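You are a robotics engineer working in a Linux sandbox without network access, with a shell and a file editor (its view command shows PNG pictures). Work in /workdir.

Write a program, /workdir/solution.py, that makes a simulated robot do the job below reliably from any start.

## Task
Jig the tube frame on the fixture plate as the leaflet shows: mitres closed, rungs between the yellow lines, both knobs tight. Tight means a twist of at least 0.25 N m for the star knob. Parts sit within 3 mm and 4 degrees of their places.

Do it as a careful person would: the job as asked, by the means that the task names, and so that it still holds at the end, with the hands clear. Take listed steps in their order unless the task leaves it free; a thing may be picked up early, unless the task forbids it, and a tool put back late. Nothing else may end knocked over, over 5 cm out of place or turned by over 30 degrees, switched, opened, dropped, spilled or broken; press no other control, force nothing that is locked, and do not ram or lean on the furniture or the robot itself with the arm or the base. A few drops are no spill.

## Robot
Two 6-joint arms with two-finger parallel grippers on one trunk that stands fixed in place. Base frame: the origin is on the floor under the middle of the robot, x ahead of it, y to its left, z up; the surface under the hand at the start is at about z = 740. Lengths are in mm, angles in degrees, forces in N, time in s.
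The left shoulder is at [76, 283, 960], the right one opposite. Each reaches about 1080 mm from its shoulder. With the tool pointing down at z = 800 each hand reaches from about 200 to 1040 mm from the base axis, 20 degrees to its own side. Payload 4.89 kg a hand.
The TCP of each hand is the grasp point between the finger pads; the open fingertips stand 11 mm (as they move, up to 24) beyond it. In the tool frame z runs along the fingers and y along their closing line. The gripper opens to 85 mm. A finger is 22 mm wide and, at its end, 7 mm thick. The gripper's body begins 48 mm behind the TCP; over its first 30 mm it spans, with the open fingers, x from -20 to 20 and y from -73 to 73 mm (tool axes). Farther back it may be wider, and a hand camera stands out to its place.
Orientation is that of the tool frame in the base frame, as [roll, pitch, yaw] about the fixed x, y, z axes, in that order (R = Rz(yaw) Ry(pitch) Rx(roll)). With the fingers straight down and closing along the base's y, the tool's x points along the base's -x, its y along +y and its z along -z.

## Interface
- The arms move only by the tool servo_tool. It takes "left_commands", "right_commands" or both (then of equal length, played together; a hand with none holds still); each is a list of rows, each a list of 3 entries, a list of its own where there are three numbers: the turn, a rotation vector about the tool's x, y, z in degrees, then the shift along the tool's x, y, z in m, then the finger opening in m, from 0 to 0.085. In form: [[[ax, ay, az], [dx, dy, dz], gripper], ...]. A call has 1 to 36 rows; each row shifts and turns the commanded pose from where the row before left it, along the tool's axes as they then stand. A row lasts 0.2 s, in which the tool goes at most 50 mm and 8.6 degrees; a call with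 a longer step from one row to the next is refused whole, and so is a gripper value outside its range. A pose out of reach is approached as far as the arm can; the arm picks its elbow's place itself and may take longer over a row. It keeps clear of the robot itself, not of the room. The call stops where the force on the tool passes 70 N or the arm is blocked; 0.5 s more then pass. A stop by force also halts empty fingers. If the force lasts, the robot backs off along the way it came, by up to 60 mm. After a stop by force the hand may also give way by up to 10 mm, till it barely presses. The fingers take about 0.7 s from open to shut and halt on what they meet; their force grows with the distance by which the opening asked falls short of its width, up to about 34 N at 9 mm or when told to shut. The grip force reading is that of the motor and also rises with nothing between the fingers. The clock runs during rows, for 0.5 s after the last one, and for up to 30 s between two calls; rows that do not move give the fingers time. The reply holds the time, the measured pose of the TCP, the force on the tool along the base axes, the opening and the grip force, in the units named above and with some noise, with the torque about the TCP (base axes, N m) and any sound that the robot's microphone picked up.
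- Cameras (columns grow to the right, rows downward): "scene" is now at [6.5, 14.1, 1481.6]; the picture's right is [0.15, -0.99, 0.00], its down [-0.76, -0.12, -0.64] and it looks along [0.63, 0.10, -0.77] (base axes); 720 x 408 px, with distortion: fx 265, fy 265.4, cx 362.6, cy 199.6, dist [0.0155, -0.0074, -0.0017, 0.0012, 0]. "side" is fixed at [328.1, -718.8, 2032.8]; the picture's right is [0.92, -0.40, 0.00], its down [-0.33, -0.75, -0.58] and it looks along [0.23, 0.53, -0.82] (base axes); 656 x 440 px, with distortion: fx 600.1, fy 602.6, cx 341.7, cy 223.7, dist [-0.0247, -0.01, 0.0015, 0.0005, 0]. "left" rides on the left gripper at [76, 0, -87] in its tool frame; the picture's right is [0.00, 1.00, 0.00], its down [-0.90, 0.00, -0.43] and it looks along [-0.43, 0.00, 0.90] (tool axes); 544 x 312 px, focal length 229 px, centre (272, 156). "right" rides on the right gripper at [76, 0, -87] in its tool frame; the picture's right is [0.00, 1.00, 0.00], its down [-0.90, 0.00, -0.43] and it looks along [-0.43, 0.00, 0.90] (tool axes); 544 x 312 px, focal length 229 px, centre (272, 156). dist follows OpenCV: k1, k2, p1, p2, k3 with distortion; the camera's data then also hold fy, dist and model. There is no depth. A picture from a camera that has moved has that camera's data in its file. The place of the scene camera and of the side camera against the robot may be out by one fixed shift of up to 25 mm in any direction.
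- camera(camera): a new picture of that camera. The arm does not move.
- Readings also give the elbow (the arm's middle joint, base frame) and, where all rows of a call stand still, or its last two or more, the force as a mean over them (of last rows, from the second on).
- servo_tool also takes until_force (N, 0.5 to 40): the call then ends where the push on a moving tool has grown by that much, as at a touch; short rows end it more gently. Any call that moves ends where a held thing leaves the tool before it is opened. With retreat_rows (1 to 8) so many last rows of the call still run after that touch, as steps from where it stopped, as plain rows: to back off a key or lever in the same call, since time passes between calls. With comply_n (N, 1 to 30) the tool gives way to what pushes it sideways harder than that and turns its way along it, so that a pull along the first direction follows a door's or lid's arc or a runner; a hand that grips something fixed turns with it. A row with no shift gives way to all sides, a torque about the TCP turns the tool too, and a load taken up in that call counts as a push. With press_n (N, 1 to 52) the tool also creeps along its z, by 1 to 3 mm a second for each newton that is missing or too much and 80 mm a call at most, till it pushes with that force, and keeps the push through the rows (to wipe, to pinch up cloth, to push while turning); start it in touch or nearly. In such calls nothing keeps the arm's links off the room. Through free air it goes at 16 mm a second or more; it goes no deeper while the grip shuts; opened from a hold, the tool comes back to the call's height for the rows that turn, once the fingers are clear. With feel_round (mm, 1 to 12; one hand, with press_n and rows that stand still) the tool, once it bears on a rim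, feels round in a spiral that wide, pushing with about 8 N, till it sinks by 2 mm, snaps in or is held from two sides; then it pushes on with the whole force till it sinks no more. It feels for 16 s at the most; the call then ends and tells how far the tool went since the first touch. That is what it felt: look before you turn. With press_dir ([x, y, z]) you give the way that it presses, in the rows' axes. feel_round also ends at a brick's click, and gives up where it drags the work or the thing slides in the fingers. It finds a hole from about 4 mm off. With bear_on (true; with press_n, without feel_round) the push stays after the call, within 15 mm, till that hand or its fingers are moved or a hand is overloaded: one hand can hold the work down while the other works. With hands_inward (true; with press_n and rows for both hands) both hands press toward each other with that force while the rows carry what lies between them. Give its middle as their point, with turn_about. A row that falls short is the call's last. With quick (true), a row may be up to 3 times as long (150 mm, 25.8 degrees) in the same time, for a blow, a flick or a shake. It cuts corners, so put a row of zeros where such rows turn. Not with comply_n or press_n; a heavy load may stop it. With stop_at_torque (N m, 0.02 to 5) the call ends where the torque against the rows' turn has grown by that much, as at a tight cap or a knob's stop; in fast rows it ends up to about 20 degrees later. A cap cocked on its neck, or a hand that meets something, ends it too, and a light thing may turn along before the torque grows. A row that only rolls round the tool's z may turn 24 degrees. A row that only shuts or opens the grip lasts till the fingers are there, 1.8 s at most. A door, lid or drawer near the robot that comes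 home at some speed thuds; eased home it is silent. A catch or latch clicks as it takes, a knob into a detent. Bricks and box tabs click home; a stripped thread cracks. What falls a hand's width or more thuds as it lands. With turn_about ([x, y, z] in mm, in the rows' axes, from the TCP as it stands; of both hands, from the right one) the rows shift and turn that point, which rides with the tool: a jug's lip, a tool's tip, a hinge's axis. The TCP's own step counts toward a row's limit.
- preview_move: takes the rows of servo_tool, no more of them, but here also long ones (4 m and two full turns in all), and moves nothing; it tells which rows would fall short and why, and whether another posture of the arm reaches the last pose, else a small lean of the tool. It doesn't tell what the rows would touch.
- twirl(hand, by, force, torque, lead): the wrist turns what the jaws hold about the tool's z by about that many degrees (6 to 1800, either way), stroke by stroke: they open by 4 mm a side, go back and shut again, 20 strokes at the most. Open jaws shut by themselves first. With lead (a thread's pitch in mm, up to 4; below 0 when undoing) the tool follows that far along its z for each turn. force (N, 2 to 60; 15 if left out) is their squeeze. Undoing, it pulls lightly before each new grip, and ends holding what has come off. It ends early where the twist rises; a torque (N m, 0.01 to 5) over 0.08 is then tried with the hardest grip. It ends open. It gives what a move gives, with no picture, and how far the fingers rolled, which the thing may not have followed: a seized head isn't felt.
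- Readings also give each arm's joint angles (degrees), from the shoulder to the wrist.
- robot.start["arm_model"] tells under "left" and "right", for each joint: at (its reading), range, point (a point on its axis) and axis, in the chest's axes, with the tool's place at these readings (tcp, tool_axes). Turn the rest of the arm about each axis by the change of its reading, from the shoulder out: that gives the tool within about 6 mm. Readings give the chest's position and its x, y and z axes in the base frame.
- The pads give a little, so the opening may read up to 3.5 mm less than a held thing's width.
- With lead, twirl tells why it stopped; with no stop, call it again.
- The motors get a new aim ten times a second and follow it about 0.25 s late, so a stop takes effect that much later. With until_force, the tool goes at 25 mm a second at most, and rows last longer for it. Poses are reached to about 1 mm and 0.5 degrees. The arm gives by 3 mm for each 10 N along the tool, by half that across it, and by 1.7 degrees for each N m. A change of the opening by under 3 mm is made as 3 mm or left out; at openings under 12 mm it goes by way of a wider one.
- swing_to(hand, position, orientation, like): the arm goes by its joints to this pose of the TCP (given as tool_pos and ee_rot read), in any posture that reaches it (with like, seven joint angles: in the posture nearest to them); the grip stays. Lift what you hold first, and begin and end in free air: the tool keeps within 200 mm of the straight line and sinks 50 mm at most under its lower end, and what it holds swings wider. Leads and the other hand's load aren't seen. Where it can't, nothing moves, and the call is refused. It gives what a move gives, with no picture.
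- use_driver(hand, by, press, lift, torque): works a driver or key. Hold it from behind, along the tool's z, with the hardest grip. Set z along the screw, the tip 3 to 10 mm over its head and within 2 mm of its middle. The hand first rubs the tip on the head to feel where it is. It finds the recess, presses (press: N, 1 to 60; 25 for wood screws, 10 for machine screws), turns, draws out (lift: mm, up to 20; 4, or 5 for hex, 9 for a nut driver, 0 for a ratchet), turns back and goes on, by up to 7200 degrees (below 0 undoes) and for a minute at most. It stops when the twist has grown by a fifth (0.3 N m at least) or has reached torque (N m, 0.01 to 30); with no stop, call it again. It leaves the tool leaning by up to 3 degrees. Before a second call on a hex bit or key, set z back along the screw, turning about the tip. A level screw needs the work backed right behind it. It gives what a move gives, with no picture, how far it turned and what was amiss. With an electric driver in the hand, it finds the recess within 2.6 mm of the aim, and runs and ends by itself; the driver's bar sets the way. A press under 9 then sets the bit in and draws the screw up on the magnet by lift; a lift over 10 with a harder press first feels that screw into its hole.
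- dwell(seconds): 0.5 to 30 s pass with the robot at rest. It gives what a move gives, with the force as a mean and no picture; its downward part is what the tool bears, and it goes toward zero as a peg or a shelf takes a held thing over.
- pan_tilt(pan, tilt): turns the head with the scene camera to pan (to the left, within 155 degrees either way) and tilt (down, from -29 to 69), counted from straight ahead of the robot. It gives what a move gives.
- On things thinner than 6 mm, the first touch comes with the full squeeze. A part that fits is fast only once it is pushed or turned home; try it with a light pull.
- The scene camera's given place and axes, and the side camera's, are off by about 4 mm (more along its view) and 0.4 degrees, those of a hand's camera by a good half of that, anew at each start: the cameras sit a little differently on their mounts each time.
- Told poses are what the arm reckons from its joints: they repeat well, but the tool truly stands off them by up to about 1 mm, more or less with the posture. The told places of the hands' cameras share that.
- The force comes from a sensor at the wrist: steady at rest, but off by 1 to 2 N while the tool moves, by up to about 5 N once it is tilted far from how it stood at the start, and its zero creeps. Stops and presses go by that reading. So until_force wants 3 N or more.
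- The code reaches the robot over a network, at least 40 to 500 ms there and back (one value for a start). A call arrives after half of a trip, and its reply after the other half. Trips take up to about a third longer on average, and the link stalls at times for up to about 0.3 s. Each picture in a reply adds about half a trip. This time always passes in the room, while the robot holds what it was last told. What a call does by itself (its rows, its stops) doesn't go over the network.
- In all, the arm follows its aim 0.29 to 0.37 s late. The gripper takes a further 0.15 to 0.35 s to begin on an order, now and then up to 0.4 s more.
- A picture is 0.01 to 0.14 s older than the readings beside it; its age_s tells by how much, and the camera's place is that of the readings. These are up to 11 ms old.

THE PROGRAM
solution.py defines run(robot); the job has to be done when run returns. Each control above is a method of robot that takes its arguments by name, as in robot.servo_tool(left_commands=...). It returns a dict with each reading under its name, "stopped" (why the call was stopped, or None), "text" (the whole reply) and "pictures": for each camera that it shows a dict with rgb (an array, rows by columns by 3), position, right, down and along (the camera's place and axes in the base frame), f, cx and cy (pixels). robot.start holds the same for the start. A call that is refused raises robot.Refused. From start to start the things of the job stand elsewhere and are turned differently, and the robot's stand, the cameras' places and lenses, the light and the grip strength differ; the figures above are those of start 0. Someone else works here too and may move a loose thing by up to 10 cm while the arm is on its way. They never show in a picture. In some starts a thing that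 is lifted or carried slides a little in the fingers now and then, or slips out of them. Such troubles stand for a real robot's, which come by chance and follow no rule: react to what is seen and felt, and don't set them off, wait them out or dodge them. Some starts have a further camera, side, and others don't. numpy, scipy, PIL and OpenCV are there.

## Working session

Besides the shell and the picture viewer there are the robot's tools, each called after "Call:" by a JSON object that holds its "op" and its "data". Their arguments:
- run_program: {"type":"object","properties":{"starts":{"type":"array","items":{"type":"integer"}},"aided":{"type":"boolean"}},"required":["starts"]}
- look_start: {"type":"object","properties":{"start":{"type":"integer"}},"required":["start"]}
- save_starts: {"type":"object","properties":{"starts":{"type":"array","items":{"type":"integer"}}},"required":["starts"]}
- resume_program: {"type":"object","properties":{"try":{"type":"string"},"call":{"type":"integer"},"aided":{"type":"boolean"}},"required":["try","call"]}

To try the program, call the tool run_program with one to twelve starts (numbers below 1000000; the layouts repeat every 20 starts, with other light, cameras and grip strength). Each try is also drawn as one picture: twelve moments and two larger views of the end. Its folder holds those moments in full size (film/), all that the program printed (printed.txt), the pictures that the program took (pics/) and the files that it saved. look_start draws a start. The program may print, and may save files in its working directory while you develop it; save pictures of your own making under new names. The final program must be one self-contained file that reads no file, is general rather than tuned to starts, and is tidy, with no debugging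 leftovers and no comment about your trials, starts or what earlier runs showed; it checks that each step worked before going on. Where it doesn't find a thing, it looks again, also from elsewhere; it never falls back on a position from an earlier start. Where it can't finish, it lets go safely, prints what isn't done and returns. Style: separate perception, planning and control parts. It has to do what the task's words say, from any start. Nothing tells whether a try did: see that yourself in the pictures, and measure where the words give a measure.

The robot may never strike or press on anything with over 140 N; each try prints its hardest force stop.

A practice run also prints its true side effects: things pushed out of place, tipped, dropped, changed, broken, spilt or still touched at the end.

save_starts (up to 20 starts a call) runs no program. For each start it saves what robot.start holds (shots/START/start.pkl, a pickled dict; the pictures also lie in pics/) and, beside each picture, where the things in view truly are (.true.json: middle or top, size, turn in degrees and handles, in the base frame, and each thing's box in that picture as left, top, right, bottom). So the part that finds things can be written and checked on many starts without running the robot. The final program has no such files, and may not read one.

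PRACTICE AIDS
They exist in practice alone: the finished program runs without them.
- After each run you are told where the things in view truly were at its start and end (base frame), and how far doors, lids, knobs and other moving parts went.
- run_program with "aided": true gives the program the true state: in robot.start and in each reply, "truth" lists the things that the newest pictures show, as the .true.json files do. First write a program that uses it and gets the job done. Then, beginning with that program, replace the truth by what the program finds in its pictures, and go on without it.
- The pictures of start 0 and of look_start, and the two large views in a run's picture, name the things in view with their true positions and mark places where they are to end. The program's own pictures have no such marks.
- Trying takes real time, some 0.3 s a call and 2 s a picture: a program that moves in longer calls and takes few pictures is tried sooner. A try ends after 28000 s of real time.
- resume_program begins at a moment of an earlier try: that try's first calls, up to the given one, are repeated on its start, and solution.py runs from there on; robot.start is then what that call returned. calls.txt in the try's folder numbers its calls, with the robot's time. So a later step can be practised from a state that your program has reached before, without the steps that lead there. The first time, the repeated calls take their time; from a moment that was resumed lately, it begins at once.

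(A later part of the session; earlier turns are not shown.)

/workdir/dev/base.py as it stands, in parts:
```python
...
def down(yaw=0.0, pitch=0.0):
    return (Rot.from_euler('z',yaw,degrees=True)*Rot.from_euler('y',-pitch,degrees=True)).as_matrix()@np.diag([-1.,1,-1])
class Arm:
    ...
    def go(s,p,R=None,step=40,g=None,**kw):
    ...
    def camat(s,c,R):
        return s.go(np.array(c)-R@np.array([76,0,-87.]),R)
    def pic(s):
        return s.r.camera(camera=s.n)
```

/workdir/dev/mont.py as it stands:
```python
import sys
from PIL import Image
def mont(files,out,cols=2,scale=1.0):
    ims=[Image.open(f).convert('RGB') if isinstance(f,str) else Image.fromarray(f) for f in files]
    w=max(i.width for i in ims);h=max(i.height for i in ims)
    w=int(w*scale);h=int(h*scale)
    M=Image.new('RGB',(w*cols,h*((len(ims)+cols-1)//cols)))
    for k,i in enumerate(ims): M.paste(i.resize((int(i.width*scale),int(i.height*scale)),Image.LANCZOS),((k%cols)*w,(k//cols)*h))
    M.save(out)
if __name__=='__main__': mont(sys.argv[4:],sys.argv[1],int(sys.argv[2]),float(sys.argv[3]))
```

View /workdir/pics/a.png

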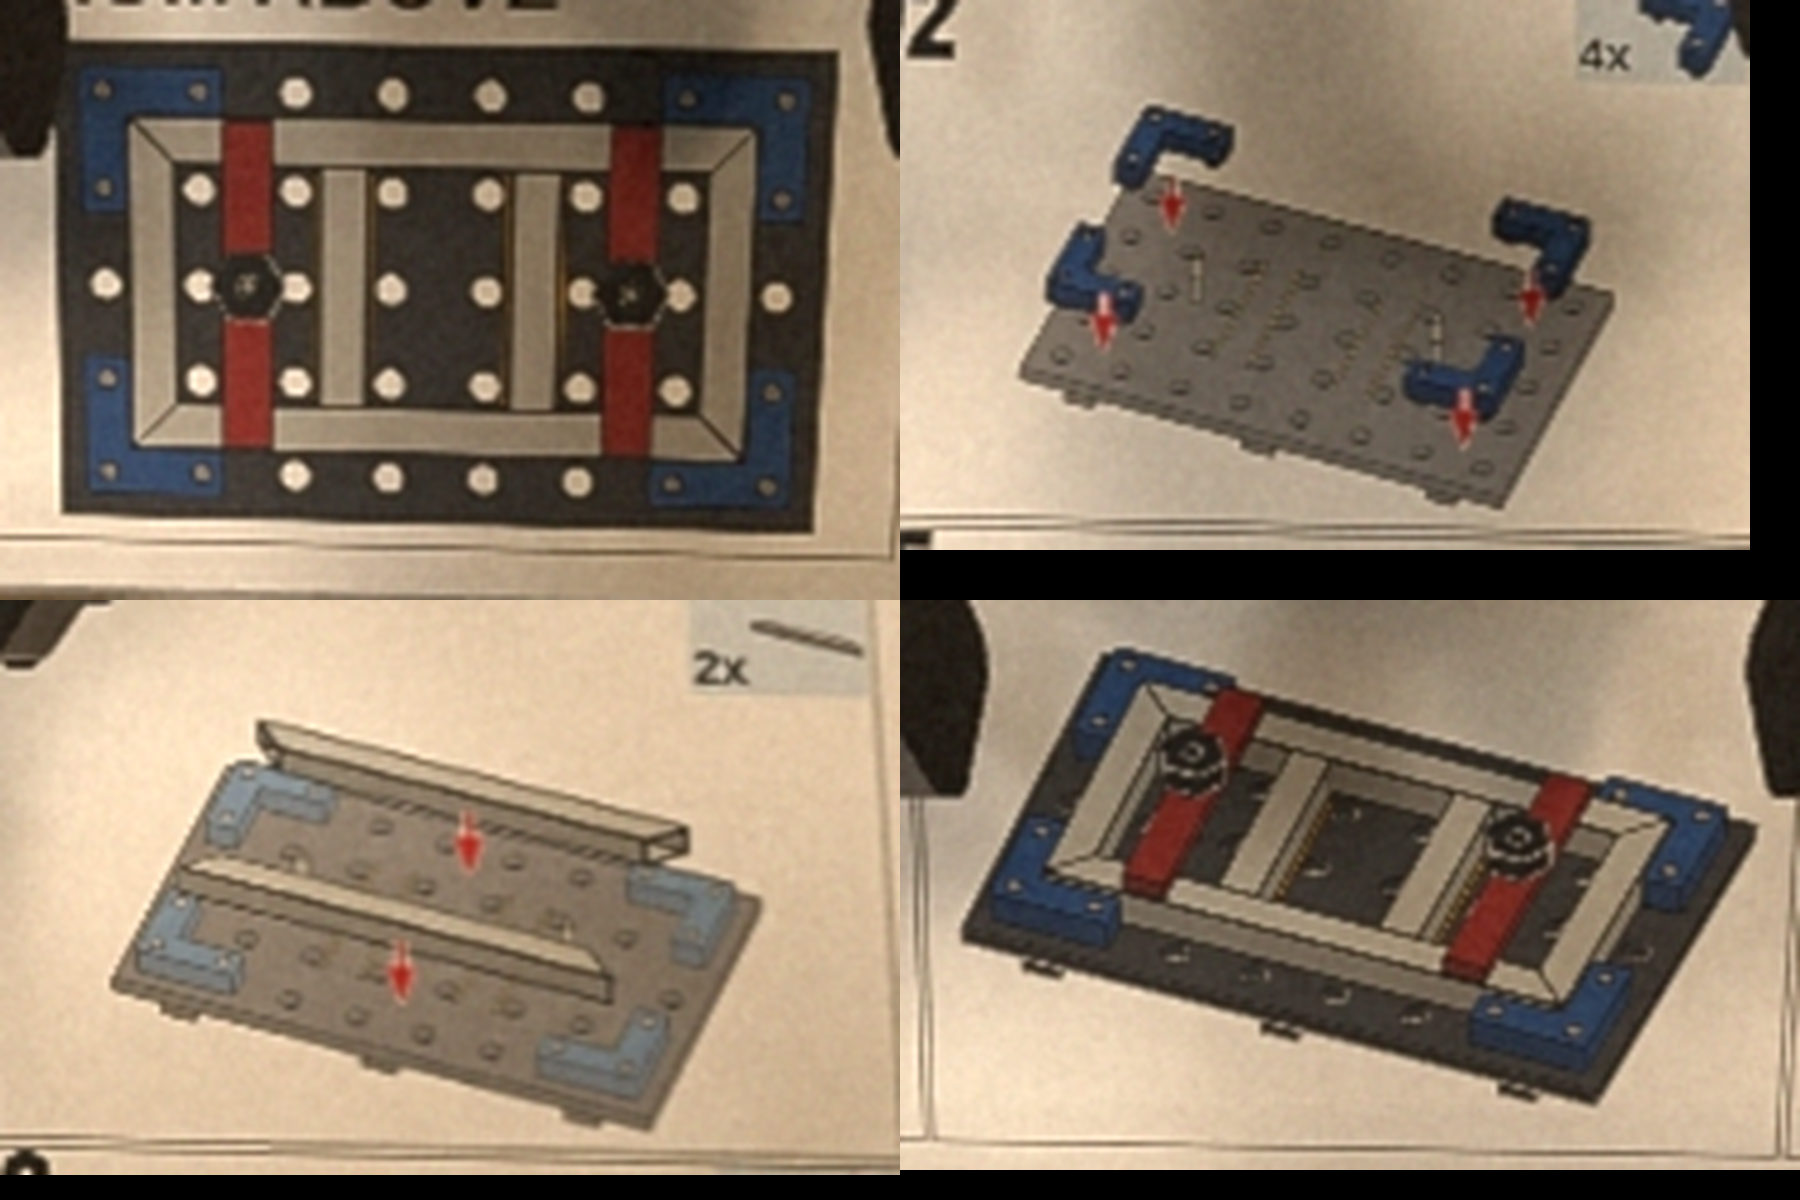

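View /workdir/pics/b.png

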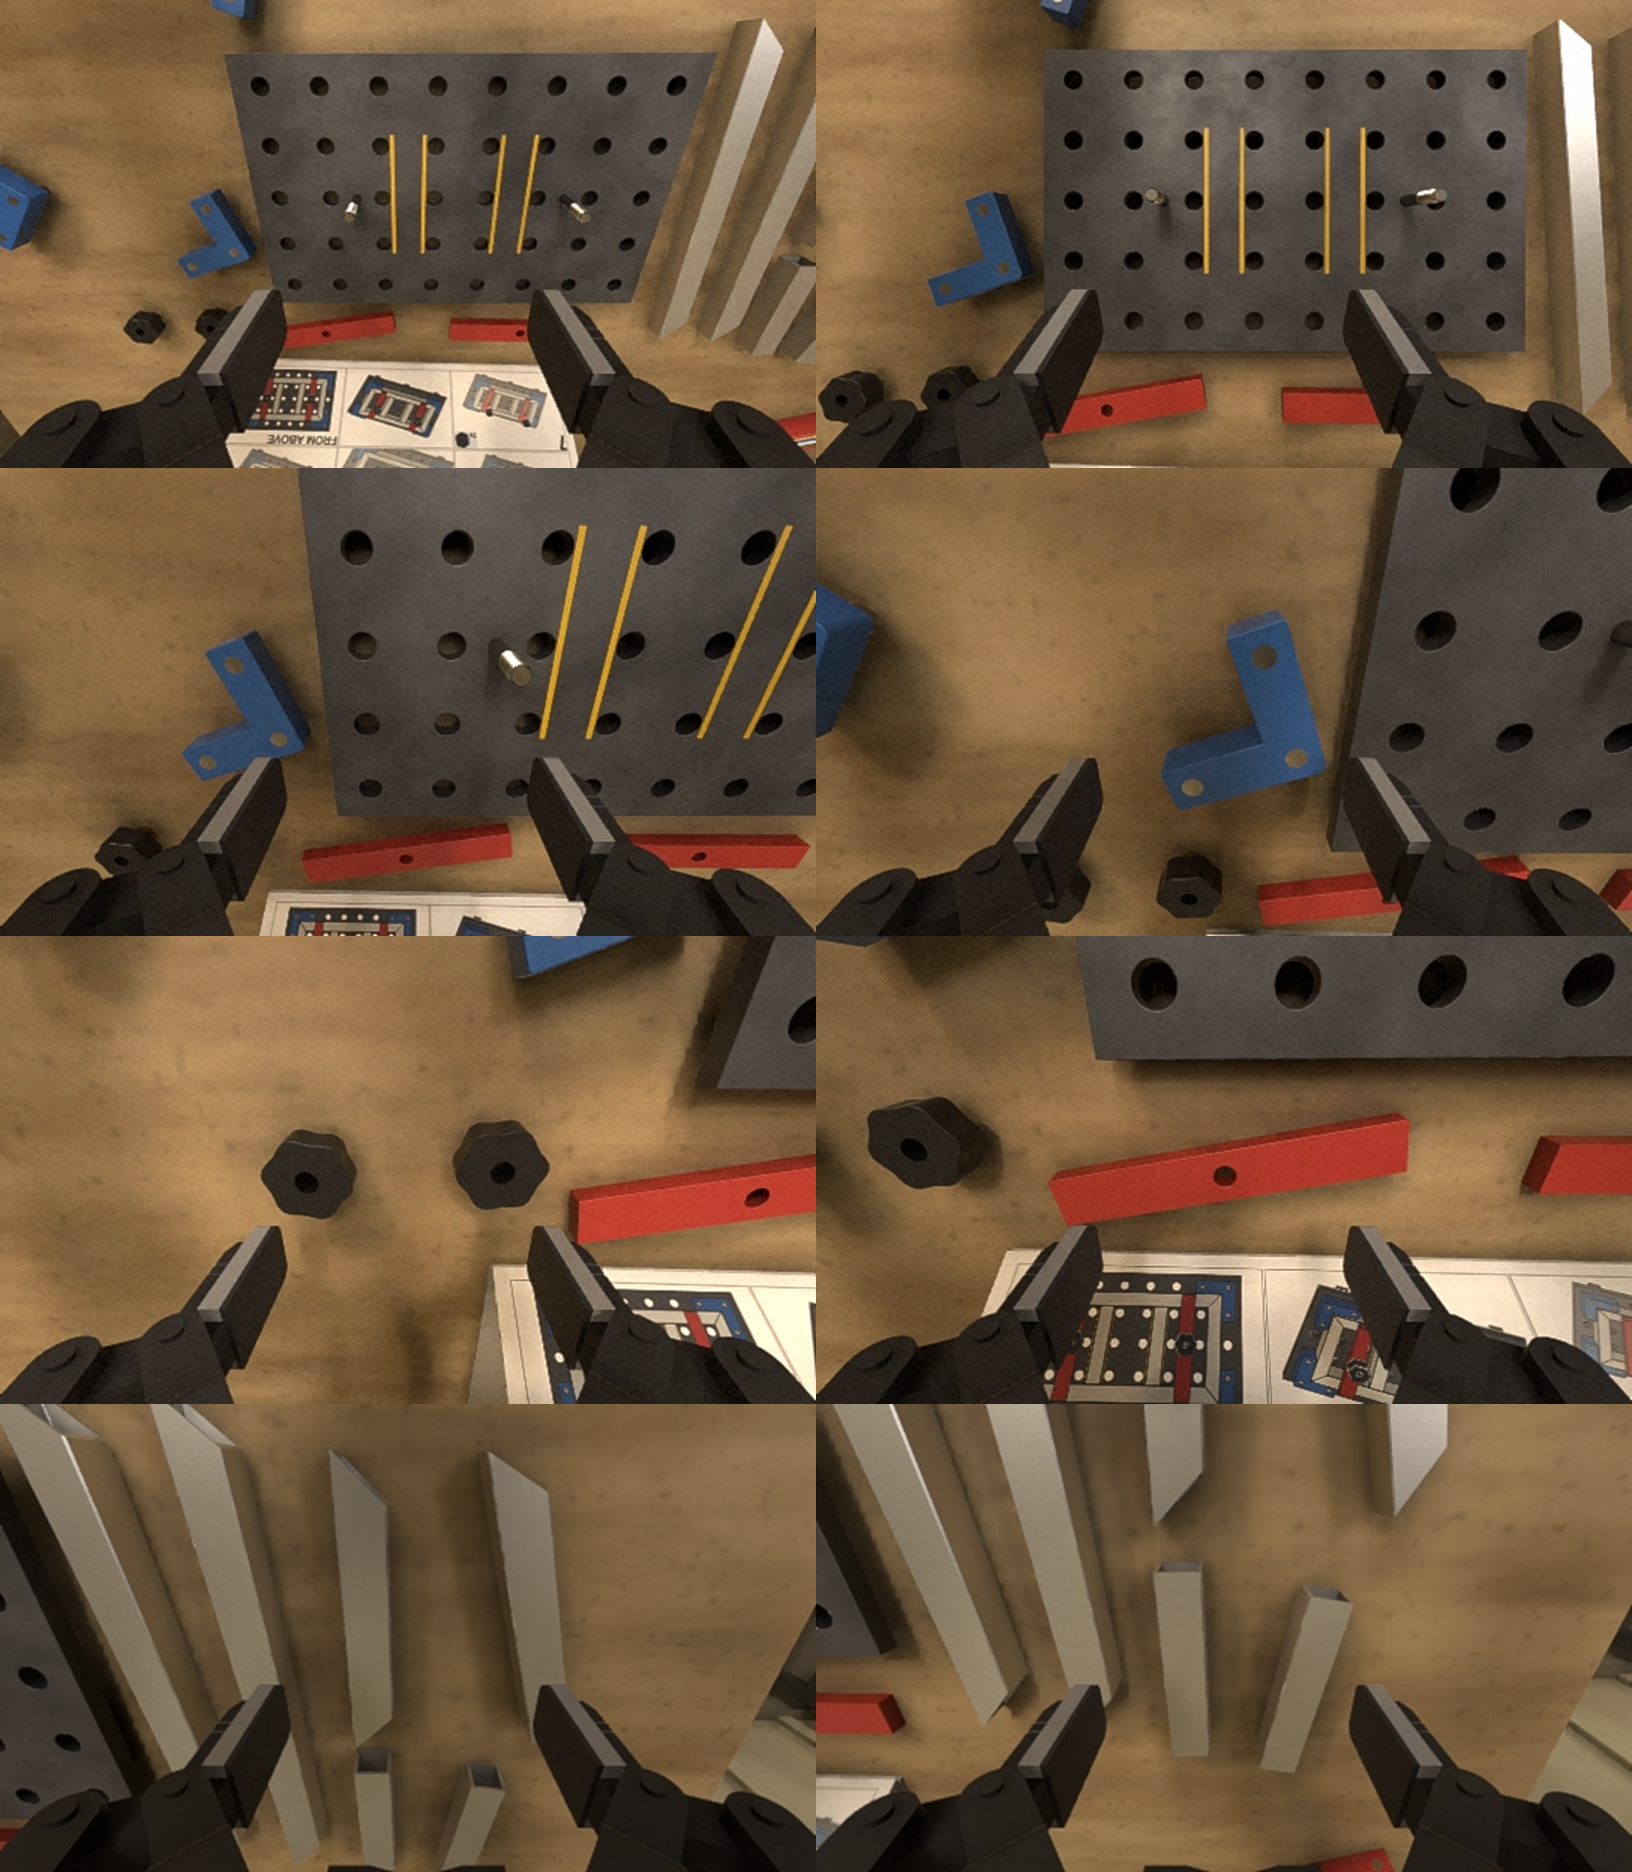

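```bash
cd /workdir; python3 -c "
import pickle,numpy as np
from scipy.spatial.transform import Rotation as Rot
for s in range(20):
    st=pickle.load(open(f'shots/{s}/start.pkl','rb'))
    o=[]
    for h in ('left','right'):
        p=st['pictures'][h];R=Rot.from_euler('xyz',st[h+'_ee_rot'],degrees=True).as_matrix()
        o.append((p['f'],p['cx'],p['cy'],p['rgb'].shape[:2],'dist' in p,(R.T@(p['position']-st[h+'_tool_pos'])).round(1).tolist(),(R.T@p['along']).round(3).tolist()))
    print(s,o[0],o[1][0],o[1][5],st['pictures']['scene']['f'],st['pictures']['scene']['position'])
"
cat dev/base.py > solution.py; cat >> solution.py <<'E'
def run(robot):
    L=Arm(robot,'left'); R=Arm(robot,'right')
    L.go([500,500,1050],down())
    # plate from several yaws
    for c,y,p in (([600,-20,1000],0,0),([690,-130,1000],90,0),([690,60,1000],-90,0),([780,-20,1000],170,0),([690,-20,980],0,-25),([620,-100,900],30,0)):
        R.camat(c,down(y,p)); R.pic()
    # low views
    R.go([500,-330,1000],down(0,0))
    R.camat([380,-259,900],down(0,20)); R.pic()
    R.camat([560,-259,830],down(0,30)); R.pic()
    R.camat([560,-120,850],down(0,35)); R.pic()
    R.go([500,-330,1000],down(0,0))
    R.camat([700,-330,830],down(0,30)); R.pic()
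    # stop: look, grip an arm
    R.go([700,-330,950],down(0,0))
    R.camat([480,-199,900],down(0,-25)); R.pic()
    R.camat([430,-199,880],down(0,0)); R.pic()
    R.camat([480,-250,880],down(90,0)); R.pic()
    R.camat([480,-150,880],down(-90,0)); R.pic()
    R.go([450,-330,1000],down(0,0))
    for c,y,p in (([640,470,900],0,-25),([570,470,880],0,0),([635,400,900],90,0),([635,540,900],-90,0),([690,280,1000],0,-25),([690,180,950],90,0),([690,380,950],-90,0),([815,410,900],0,-25),([815,340,880],90,0)):
        L.camat(c,down(y,p)); L.pic()
    robot.camera(camera='scene')
E
```

```text
0 (229.3, 272.0, 156.0, (312, 544), False, [75.6, -0.0, -87.2], [-0.43, 0.0, 0.903]) 229.3 [75.0, -0.2, -87.1] 265.0 [   6.5   14.1 1481.6]
1 (229.3, 272.0, 156.0, (312, 544), False, [75.7, -0.1, -87.2], [-0.43, 0.0, 0.903]) 229.3 [75.8, -0.8, -87.4] 331.9 [  11.3    7.2 1487. ]
2 (229.3, 272.0, 156.0, (312, 544), False, [75.7, -0.1, -87.0], [-0.431, -0.002, 0.902]) 229.3 [76.4, -0.1, -87.4] 338.8 [   2.2   21.6 1478.2]
3 (229.3, 272.0, 156.0, (312, 544), False, [75.8, 0.0, -87.3], [-0.43, 0.0, 0.903]) 229.3 [76.1, 0.6, -87.3] 349.2 [  12.1    1.8 1487.8]
4 (229.3, 272.0, 156.0, (312, 544), False, [75.8, -0.3, -87.1], [-0.43, 0.0, 0.903]) 229.3 [75.7, -0.8, -87.1] 315.3 [   8.8  -12.  1484.3]
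5 (229.3, 272.0, 156.0, (312, 544), False, [75.8, -0.2, -86.9], [-0.431, -0.0, 0.902]) 229.3 [76.2, -0.1, -87.2] 288.1 [   8.     7.9 1482.6]
6 (229.3, 272.0, 156.0, (312, 544), False, [75.5, 0.5, -86.9], [-0.429, -0.001, 0.903]) 229.3 [75.7, 1.1, -87.3] 293.5 [ 1.1200e+01 -3.0000e-01  1.4865e+03]
7 (229.3, 272.0, 156.0, (312, 544), False, [75.6, -0.1, -87.3], [-0.429, -0.0, 0.903]) 229.3 [74.9, 0.6, -87.1] 335.4 [  10.6  -15.6 1487.4]
8 (229.3, 272.0, 156.0, (312, 544), False, [75.6, -0.3, -86.6], [-0.431, 0.001, 0.902]) 229.3 [75.0, -0.5, -87.4] 328.6 [  14.5    2.5 1491.6]
9 (229.3, 272.0, 156.0, (312, 544), False, [75.5, -0.1, -87.0], [-0.431, 0.002, 0.903]) 229.3 [75.2, -0.2, -87.4] 329.6 [   5.6    7.2 1479.6]
10 (229.3, 272.0, 156.0, (312, 544), False, [75.6, -0.1, -86.9], [-0.431, -0.0, 0.902]) 229.3 [75.0, 0.3, -87.1] 309.9 [  10.6   14.2 1487.2]
11 (229.3, 272.0, 156.0, (312, 544), False, [75.9, -0.1, -87.3], [-0.43, 0.0, 0.903]) 229.3 [75.9, -0.9, -87.2] 290.0 [   5.3    9.1 1479.5]
12 (229.3, 272.0, 156.0, (312, 544), False, [75.6, -0.3, -87.1], [-0.43, 0.001, 0.903]) 229.3 [76.2, -0.8, -87.2] 323.1 [   9.6  -12.9 1485.5]
13 (229.3, 272.0, 156.0, (312, 544), False, [75.6, 0.4, -87.0], [-0.43, -0.001, 0.903]) 229.3 [75.8, 0.8, -87.1] 281.9 [  10.4   -7.1 1485.8]
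14 (229.3, 272.0, 156.0, (312, 544), False, [75.7, 0.2, -87.3], [-0.431, 0.002, 0.902]) 229.3 [76.4, 0.4, -87.4] 322.6 [   7.6   12.7 1482.9]
15 (229.3, 272.0, 156.0, (312, 544), False, [75.8, -0.4, -87.0], [-0.429, -0.001, 0.903]) 229.3 [76.6, -0.3, -87.3] 273.1 [   9.4    7.2 1484.4]
16 (229.3, 272.0, 156.0, (312, 544), False, [75.7, 0.1, -87.1], [-0.43, 0.001, 0.903]) 229.3 [76.4, 0.7, -87.4] 261.5 [1.2200e+01 9.0000e-01 1.4879e+03]
17 (229.3, 272.0, 156.0, (312, 544), False, [75.6, -0.1, -87.2], [-0.431, 0.0, 0.902]) 229.3 [74.9, 0.2, -87.2] 311.9 [   9.8    1.5 1484.7]
18 (229.3, 272.0, 156.0, (312, 544), False, [75.8, 0.2, -87.0], [-0.431, -0.001, 0.902]) 229.3 [74.8, -0.1, -87.3] 264.5 [   9.1   -8.2 1484.1]
19 (229.3, 272.0, 156.0, (312, 544), False, [75.9, -0.3, -86.9], [-0.43, 0.0, 0.903]) 229.3 [76.8, 0.2, -87.4] 271.1 [1.1200e+01 9.0000e-01 1.4865e+03]
```

Call:
{"op": "run_program", "data": {"starts": [18], "aided": true}}

```text
start 18: the program ran to its end; ended at 85 s after 52 calls; force stops 0; side effects: none; picture: runs/004_start18/film.png
truly, at the start (base frame, mm): corner stop middle [480.0, -199.0, 756.0], turned 72.0 degrees; corner stop middle [552.0, -498.0, 756.0], turned -156.0 degrees; corner stop middle [715.0, -259.0, 756.0], turned 19.0 degrees; corner stop middle [677.0, -461.0, 756.0], turned 50.0 degrees; long mitred tube middle [688.0, 247.0, 752.0], turned 4.0 degrees; short mitred tube middle [640.0, 377.0, 752.0], turned 0.0 degrees; square-cut rung middle [812.0, 376.0, 752.0], turned 1.0 degrees; red clamp bar middle [853.0, 86.0, 746.0], turned -91.0 degrees; long mitred tube middle [691.0, 311.0, 752.0], turned 3.0 degrees; short mitred tube middle [635.0, 470.0, 752.0], turned 15.0 degrees; square-cut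 rung middle [826.0, 446.0, 752.0], turned -10.0 degrees; red clamp bar middle [855.0, -151.0, 746.0], turned 100.0 degrees; star knob middle [835.0, -281.0, 753.0], turned -84.0 degrees; star knob middle [840.0, -365.0, 753.0], turned -160.0 degrees; tube frame leaflet middle [1007.0, -66.0, 873.0], turned -92.0 degrees
truly, at the end (base frame, mm): corner stop middle [480.0, -199.0, 756.0], turned 72.0 degrees; corner stop middle [552.0, -498.0, 756.0], turned -156.0 degrees; corner stop middle [715.0, -259.0, 756.0], turned 19.0 degrees; corner stop middle [677.0, -461.0, 756.0], turned 50.0 degrees; long mitred tube middle [688.0, 247.0, 752.0], turned 4.0 degrees; short mitred tube middle [640.0, 377.0, 752.0], turned 0.0 degrees; square-cut rung middle [812.0, 376.0, 752.0], turned 1.0 degrees; red clamp bar middle [853.0, 86.0, 746.0], turned -91.0 degrees; long mitred tube middle [691.0, 311.0, 752.0], turned 3.0 degrees; short mitred tube middle [635.0, 470.0, 752.0], turned 15.0 degrees; square-cut rung middle [826.0, 446.0, 752.0], turned -10.0 degrees; red clamp bar middle [855.0, -151.0, 746.0], turned 100.0 degrees; star knob middle [835.0, -281.0, 753.0], turned -84.0 degrees; star knob middle [840.0, -365.0, 753.0], turned -160.0 degrees; hex key set middle [1040.0, 500.0, 754.0], turned -70.0 degrees
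left go [ 500.  500. 1050.] -> [ 499.6  500.1 1049.4] [-179.8, 0.1, -180.0] pics [] t 2.4
right go [676. -20. 913.] -> [675.2 -20.3 913.1] [-179.9, -0.1, -180.0] pics [] t 4.6
right go [690. -54. 913.] -> [691.  -53.8 912.8] [180.0, 0.2, -90.0] pics [] t 8.0
right go [690. -16. 913.] -> [689.8 -16.6 913. ] [-179.9, 0.2, 89.8] pics [] t 13.6
right go [705.2  -6.8 913. ] -> [699.8 -11.  913.1] [-179.5, -0.1, 27.1] pics [] t 16.4
right go [722.1 -20.  869. ] -> [721.8 -19.4 869.4] [-179.9, -24.9, 179.9] pics [] t 21.5
right go [685.8 -62.  813. ] -> [685.8 -62.5 813.1] [179.8, 0.0, -149.9] pics [] t 23.6
right go [ 500. -330. 1000.] -> [ 498.2 -328.8 1000.2] [180.0, 0.3, 179.8] pics [] t 26.6
right go [ 481.2 -259.   844.2] -> [ 481.8 -259.7  844.2] [-179.5, 19.8, -179.8] pics [] t 28.4
right go [ 669.3 -259.   792.7] -> [ 669.1 -258.8  792.6] [179.8, 29.8, 180.0] pics [] t 30.4
right go [ 672.2 -120.   822.3] -> [ 672.2 -119.8  822.5] [-179.8, 35.1, 180.0] pics [] t 32.2
right go [ 500. -330. 1000.] -> [ 499.9 -330.8  998.1] [179.8, 0.4, -179.9] pics [] t 35.0
right go [ 809.3 -330.   792.7] -> [ 808.3 -330.2  792.4] [-179.8, 29.6, -179.9] pics [] t 37.9
right go [ 700. -330.  950.] -> [ 700.  -330.5  949.6] [179.7, 0.4, 180.0] pics [] t 39.9
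right go [ 512.1 -199.   789. ] -> [ 511.5 -199.3  789. ] [-179.6, -25.4, 179.9] pics [] t 42.1
right go [ 506. -199.  793.] -> [ 505.7 -198.9  793. ] [179.8, 0.0, -180.0] pics [] t 44.0
right go [ 480. -174.  793.] -> [ 480.5 -173.6  793.1] [179.9, 0.1, -89.9] pics [] t 47.4
right go [ 480. -226.  793.] -> [ 479.6 -201.2  793.3] [179.8, 0.0, 6.7] pics [] t 51.0
right go [ 450. -330. 1000.] -> [ 479.5 -200.5  793.3] [179.8, 0.0, 6.6] pics [] t 52.3
left go [672.1 470.  789. ] -> [672.2 470.4 788.4] [179.8, -25.3, -179.9] pics [] t 54.8
left go [646. 470. 793.] -> [645.9 470.  793.5] [-179.9, 0.2, -179.9] pics [] t 56.6
left go [635. 476. 813.] -> [635.  475.8 812.2] [-179.9, 0.1, -90.1] pics [] t 60.1
left go [635. 464. 813.] -> [635.2 464.2 812.7] [-179.8, 0.0, 90.1] pics [] t 65.7
left go [722.1 280.  889. ] -> [721.7 279.8 889.1] [180.0, -25.1, 179.8] pics [] t 69.1
left go [690. 256. 863.] -> [690.6 256.1 863.2] [-179.8, 0.0, -89.7] pics [] t 72.5
left go [690. 304. 863.] -> [690.1 280.9 863.2] [179.5, -0.1, -5.0] pics [] t 75.9
left go [847.1 410.  789. ] -> [847.  410.4 789.3] [180.0, -25.3, 179.9] pics [] t 81.3
left go [815. 416. 793.] -> [815.2 416.6 792.9] [-179.7, 0.2, -89.7] pics [] t 84.8
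```

```bash
cd /workdir; P=runs/004_start18/pics; ls $P/*.png | xargs -n1 basename | tr '\n' ' '; F=($(ls $P/*right.png | grep -v 000_)); python3 dev/mont.py pics/b.png 2 1.6 ${F[@]:6:6}
```

```text
000_left.png 000_right.png 000_scene.png 000_side.png 003_right.png 006_right.png 009_right.png 011_right.png 014_right.png 016_right.png 020_right.png 022_right.png 025_right.png 029_right.png 032_right.png 035_right.png 037_right.png 040_right.png 043_left.png 046_left.png 048_left.png 051_left.png 053_left.png 056_left.png 058_left.png 061_left.png 063_left.png 064_scene.png 
```

View /workdir/pics/b.png

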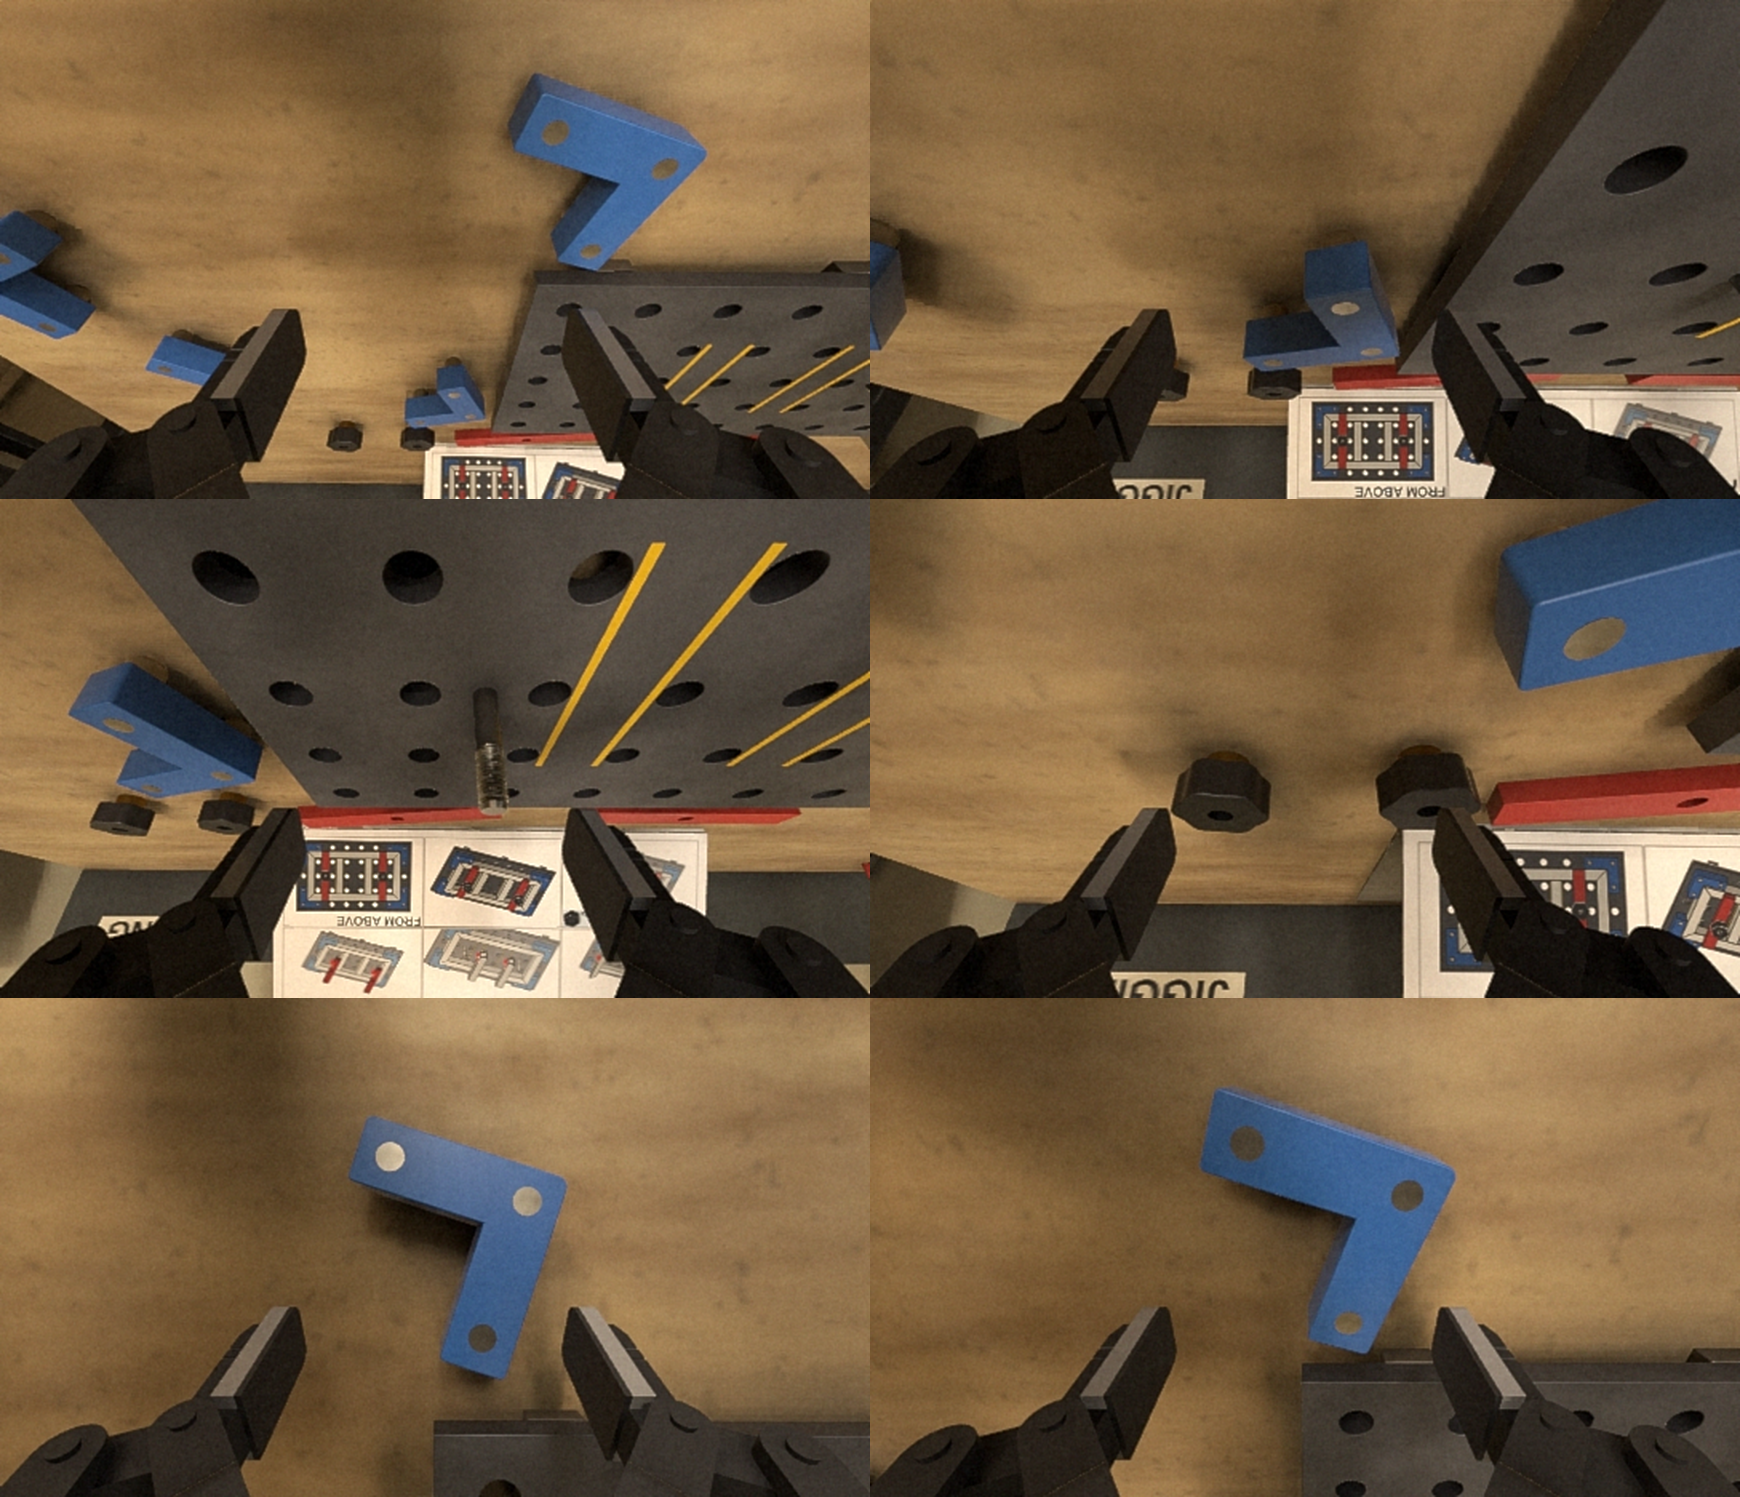

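```bash
cd /workdir; cat > dev/meas.py <<'E'
import numpy as np, cv2, json, glob
from PIL import Image
from scipy.spatial.transform import Rotation as Rot
from scipy.optimize import least_squares
from scipy.ndimage import map_coordinates, gaussian_filter
def load(f):
    d=json.load(open(f.replace('.png','.json'))); d['rgb']=np.array(Image.open(f).convert('RGB'))
    R=np.array([d['right'],d['down'],d['along']]).T; u,s,vt=np.linalg.svd(R); d['R']=u@vt; d['p']=np.array(d['position'],float)
    d['img']=gaussian_filter(d['rgb'].astype(float),(0.6,0.6,0)); d['name']=f
    return d
def cam(d,m):
    return d['p']+d['R']@m[:3], d['R']@Rot.from_rotvec(m[3:6]/200).as_matrix()
def proj(d,m,P):
    p,R=cam(d,m); Q=(P-p)@R
    return Q[:,:2]/Q[:,2:]*(d['f']+(m[6] if len(m)>6 else 0))+[d['cx']-.5,d['cy']-.5]
def fingermask(uv):
    x=np.abs(uv[:,0]-271.5); y=uv[:,1]
    return (y>188)&(x>72)&(x<100+(y-188)*1.3+np.maximum(0,y-250)*3)
def search(d,uv,nrm,r):
    t=np.arange(-r-1,r+1.01,0.5)
    tg=np.stack([-nrm[:,1],nrm[:,0]],1)
    prof=0
    for o in (-1,0,1):
        X=uv[:,None]+t[None,:,None]*nrm[:,None]+o*tg[:,None]
        prof=prof+np.stack([map_coordinates(d['img'][...,c],[X[...,1],X[...,0]],order=1,mode='nearest') for c in range(3)],-1)/3
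    g=np.linalg.norm(prof[:,2:]-prof[:,:-2],axis=-1); t=t[1:-1]
    k=np.argmax(g[:,1:-1]*np.exp(-.5*(t[1:-1]/(r*.8))**2),1)+1; i=np.arange(len(k))
    a,b,c=g[i,k-1],g[i,k],g[i,k+1]; den=a-2*b+c
    ok=(b>=a)&(b>=c)&(b>4)
    return t[k]+.5*np.where(den<0,.5*(a-c)/np.minimum(den,-1e-9),0),ok
def fit(views,model,x0,radii=(8,5,3,2,2,2),prior=None,show=None):
    # model(x,i)->(m,P,T)
    x=np.array(x0,float)
    for r in radii:
        obs=[]
        for i,d in enumerate(views):
            m,P,T=model(x,i); uv=proj(d,m,P); tg=proj(d,m,P+T*.1)-uv; tg/=np.linalg.norm(tg,axis=1)[:,None]+1e-12
            n=np.stack([tg[:,1],-tg[:,0]],1); off,ok=search(d,uv,n,r)
            p,R=cam(d,m)
            ok&=(uv[:,0]>4)&(uv[:,0]<540)&(uv[:,1]>4)&(uv[:,1]<308)&~fingermask(uv)&((P-p)@R[:,2]>10)
            obs.append((ok,n[ok],(uv+off[:,None]*n)[ok]))
        def res(x):
            o=[]
            for i,d in enumerate(views):
                m,P,T=model(x,i); ok,n,q=obs[i]; o.append(((proj(d,m,P[ok])-q)*n).sum(1))
            if prior: o.append(prior(x))
            return np.concatenate(o)
        s=least_squares(res,x,loss='cauchy',f_scale=max(.3,r/6),x_scale='jac'); x=s.x
    print('n',len(s.fun),'med',np.median(abs(s.fun)).round(3))
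    if show:
        ims=[]
        for i,d in enumerate(views):
            m,P,T=model(x,i); im=cv2.resize(d['rgb'],None,fx=2,fy=2,interpolation=cv2.INTER_CUBIC)
            for u in proj(d,m,P)[obs[i][0]]: cv2.circle(im,(int(round(u[0]*2+.5)),int(round(u[1]*2+.5))),0,(0,255,0),-1)
            ims.append(im)
        from mont import mont; mont(ims,show,2)
    return x
def circle(c,r,n=16):
    a=np.arange(n)*2*np.pi/n; return np.c_[c[0]+r*np.cos(a),c[1]+r*np.sin(a),np.full(n,c[2])],np.c_[-np.sin(a),np.cos(a),0*a]
def seg(a,b,n):
    a=np.array(a,float);b=np.array(b,float);t=(np.arange(n)+1)/(n+1); return a+t[:,None]*(b-a),np.tile((b-a)/np.linalg.norm(b-a),(n,1))
def cat(L,pose):
    P=np.vstack([l[0] for l in L]);T=np.vstack([l[1] for l in L]);R=Rot.from_euler('z',pose[3],degrees=True).as_matrix()
    return P@R.T+pose[:3],T@R.T
E
cat > dev/m1.py <<'E'
import sys; sys.path.insert(0,'dev')
from meas import *
np.set_printoptions(precision=2,suppress=True)
P='runs/004_start18/pics/'
V=[load(P+n+'_right.png') for n in ('003','006','009','011','014','016','025')]+[load('runs/003_start18/pics/'+n+'_right.png') for n in ('027','029','031')]
d=V[8]
def back(d,u,v,z):
    r=d['R']@np.array([(u-271.5)/d['f'],(v-155.5)/d['f'],1]); return d['p']+r*(z-d['p'][2])/r[2]
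for z in (755,760,765): print([back(d,(u-816)/1.5,v/1.5,z) for u,v in ((1073,80),(1497,80),(1496,321))])
def model(x,i):
    L=[circle((a,b,0),x[11]) for a in range(-100,101,50) for b in range(-175,176,50)]
    W,H=x[12],x[13]; c=[(-W,-H,0),(W,-H,0),(W,H,0),(-W,H,0)]
    L+=[seg(c[k],c[(k+1)%4],30) for k in range(4)]
    for s in (-1,1):
        for y in x[14:18]: L.append(seg((-58,s*y,0),(58,s*y,0),15))
    m=x[:7].copy()
    m[:6]+=x[18+6*i:24+6*i]
    return (m,)+cat(L,x[7:11])
x0=np.r_[np.zeros(7),690,-22,760,0,8,125,200,34,37,63,66,np.zeros(6*len(V))]
x0[7:9]=(back(d,(1073-816)/1.5,80/1.5,760)+back(d,(1496-816)/1.5,321/1.5,760))[:2]/2
x=fit(V,model,x0,prior=lambda x:x[18:]*2,show='pics/a.png'); print(x[:7],x[7:11],x[11:18]); print(x[18:].reshape(-1,6))
np.save('dev/m_right.npy',x[:11])
E
time python3 dev/m1.py
```

```text
[array([ 572.49, -178.44,  755.  ]), array([572.51, 183.04, 755.  ]), array([778.15, 183.1 , 755.  ])]
[array([ 574.69, -176.26,  760.  ]), array([574.71, 179.07, 760.  ]), array([776.85, 179.14, 760.  ])]
[array([ 576.89, -174.07,  765.  ]), array([576.9 , 175.11, 765.  ]), array([775.55, 175.17, 765.  ])]
n 5948 med 0.111
[ 0.51 -0.74  2.42 -0.33 -0.34 -0.14 -0.68] [675.22  -0.07 761.78   0.04] [  7.81 124.81 199.85  33.48  37.16  62.96  66.66]
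[[-0.06  0.12  0.08  0.02  0.02  0.04]
 [ 0.07  0.03  0.18 -0.01 -0.07 -0.17]
 [ 0.03 -0.09 -0.09  0.03 -0.04 -0.02]
 [ 0.03  0.1  -0.12 -0.03 -0.25 -0.06]
 [-0.13 -0.04 -0.29  0.06  0.14 -0.06]
 [-0.03  0.03 -0.36  0.04  0.07  0.07]
 [-0.09 -0.06  0.04 -0.07  0.02  0.13]
 [ 0.03  0.   -0.06 -0.04  0.03  0.04]
 [ 0.02  0.01  0.11  0.04 -0.04 -0.07]
 [ 0.07 -0.09  0.23 -0.06  0.    0.05]]
real	0m41.152s
user	0m47.077s
sys	0m0.224s
```

```bash
cd /workdir; cat > dev/m2.py <<'E'
import sys; sys.path.insert(0,'dev')
from meas import *
np.set_printoptions(precision=2,suppress=True)
P='runs/004_start18/pics/'
mr=np.load('dev/m_right.npy'); m=mr[:7]
V=[load(P+n+'_right.png') for n in ('020','032','035','037','040')]
def back(d,u,v,z):
    p,R=cam(d,m); f=d['f']+m[6]; r=R@np.array([(u-271.5)/f,(v-155.5)/f,1]); return p+r*(z-p[2])/r[2]
d=V[1]; pts=np.array([back(d,u/1.6,(v-998)/1.6,771) for u,v in ((390,1156),(527,1201),(482,1338))]); print(pts)
a=pts[0]-pts[1]; b=pts[2]-pts[1]; print(np.linalg.norm(a),np.linalg.norm(b),np.degrees(np.arctan2(a[1],a[0])),np.degrees(np.arctan2(b[1],b[0])))
def model(x,i):
    o,n,e,d,r,c0=x[4:10]
    c=[(-o,-o,0),(e,-o,0),(e,n,0),(n,n,0),(n,e,0),(-o,e,0)]
    L=[seg(c[k],c[(k+1)%6],12) for k in range(6)]+[circle(q,r,24) for q in ((c0,c0,0),(d,0,0),(0,d,0))]
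    return (m,)+cat(L,x[:4])
yaw=np.degrees(np.arctan2(a[1],a[0]))
x=fit(V,model,np.r_[pts[1],yaw,12,12,62,50,5,0],radii=(3,2,2,1.5,1.5),show='pics/a.png'); print(x)
E
time python3 dev/m2.py; python3 -c "
from PIL import Image
P='runs/004_start18/pics/'
a=Image.open(P+'025_right.png').crop((270,105,340,205)).resize((560,800),Image.BICUBIC)
b=Image.open(P+'029_right.png').crop((180,145,260,215)).resize((640,560),Image.BICUBIC)
c=Image.open(P+'022_right.png').crop((225,135,335,235)).resize((880,800),Image.BICUBIC)
M=Image.new('RGB',(2080,800));M.paste(a,(0,0));M.paste(b,(560,0));M.paste(c,(1200,0));M.point(lambda v:255*(v/255)**.6).save('pics/b.png')
"
```

```text
[[ 449.34 -214.99  771.  ]
 [ 464.91 -167.65  771.  ]
 [ 512.3  -183.11  771.  ]]
49.83942872243195 49.84321784387385 -108.19975955554101 -18.07099009276006
n 490 med 0.115
[ 464.73 -167.62  770.69 -108.07   11.65   11.85   61.66   49.95    4.96
   -0.03]
real	0m2.538s
user	0m2.642s
sys	0m0.092s
```

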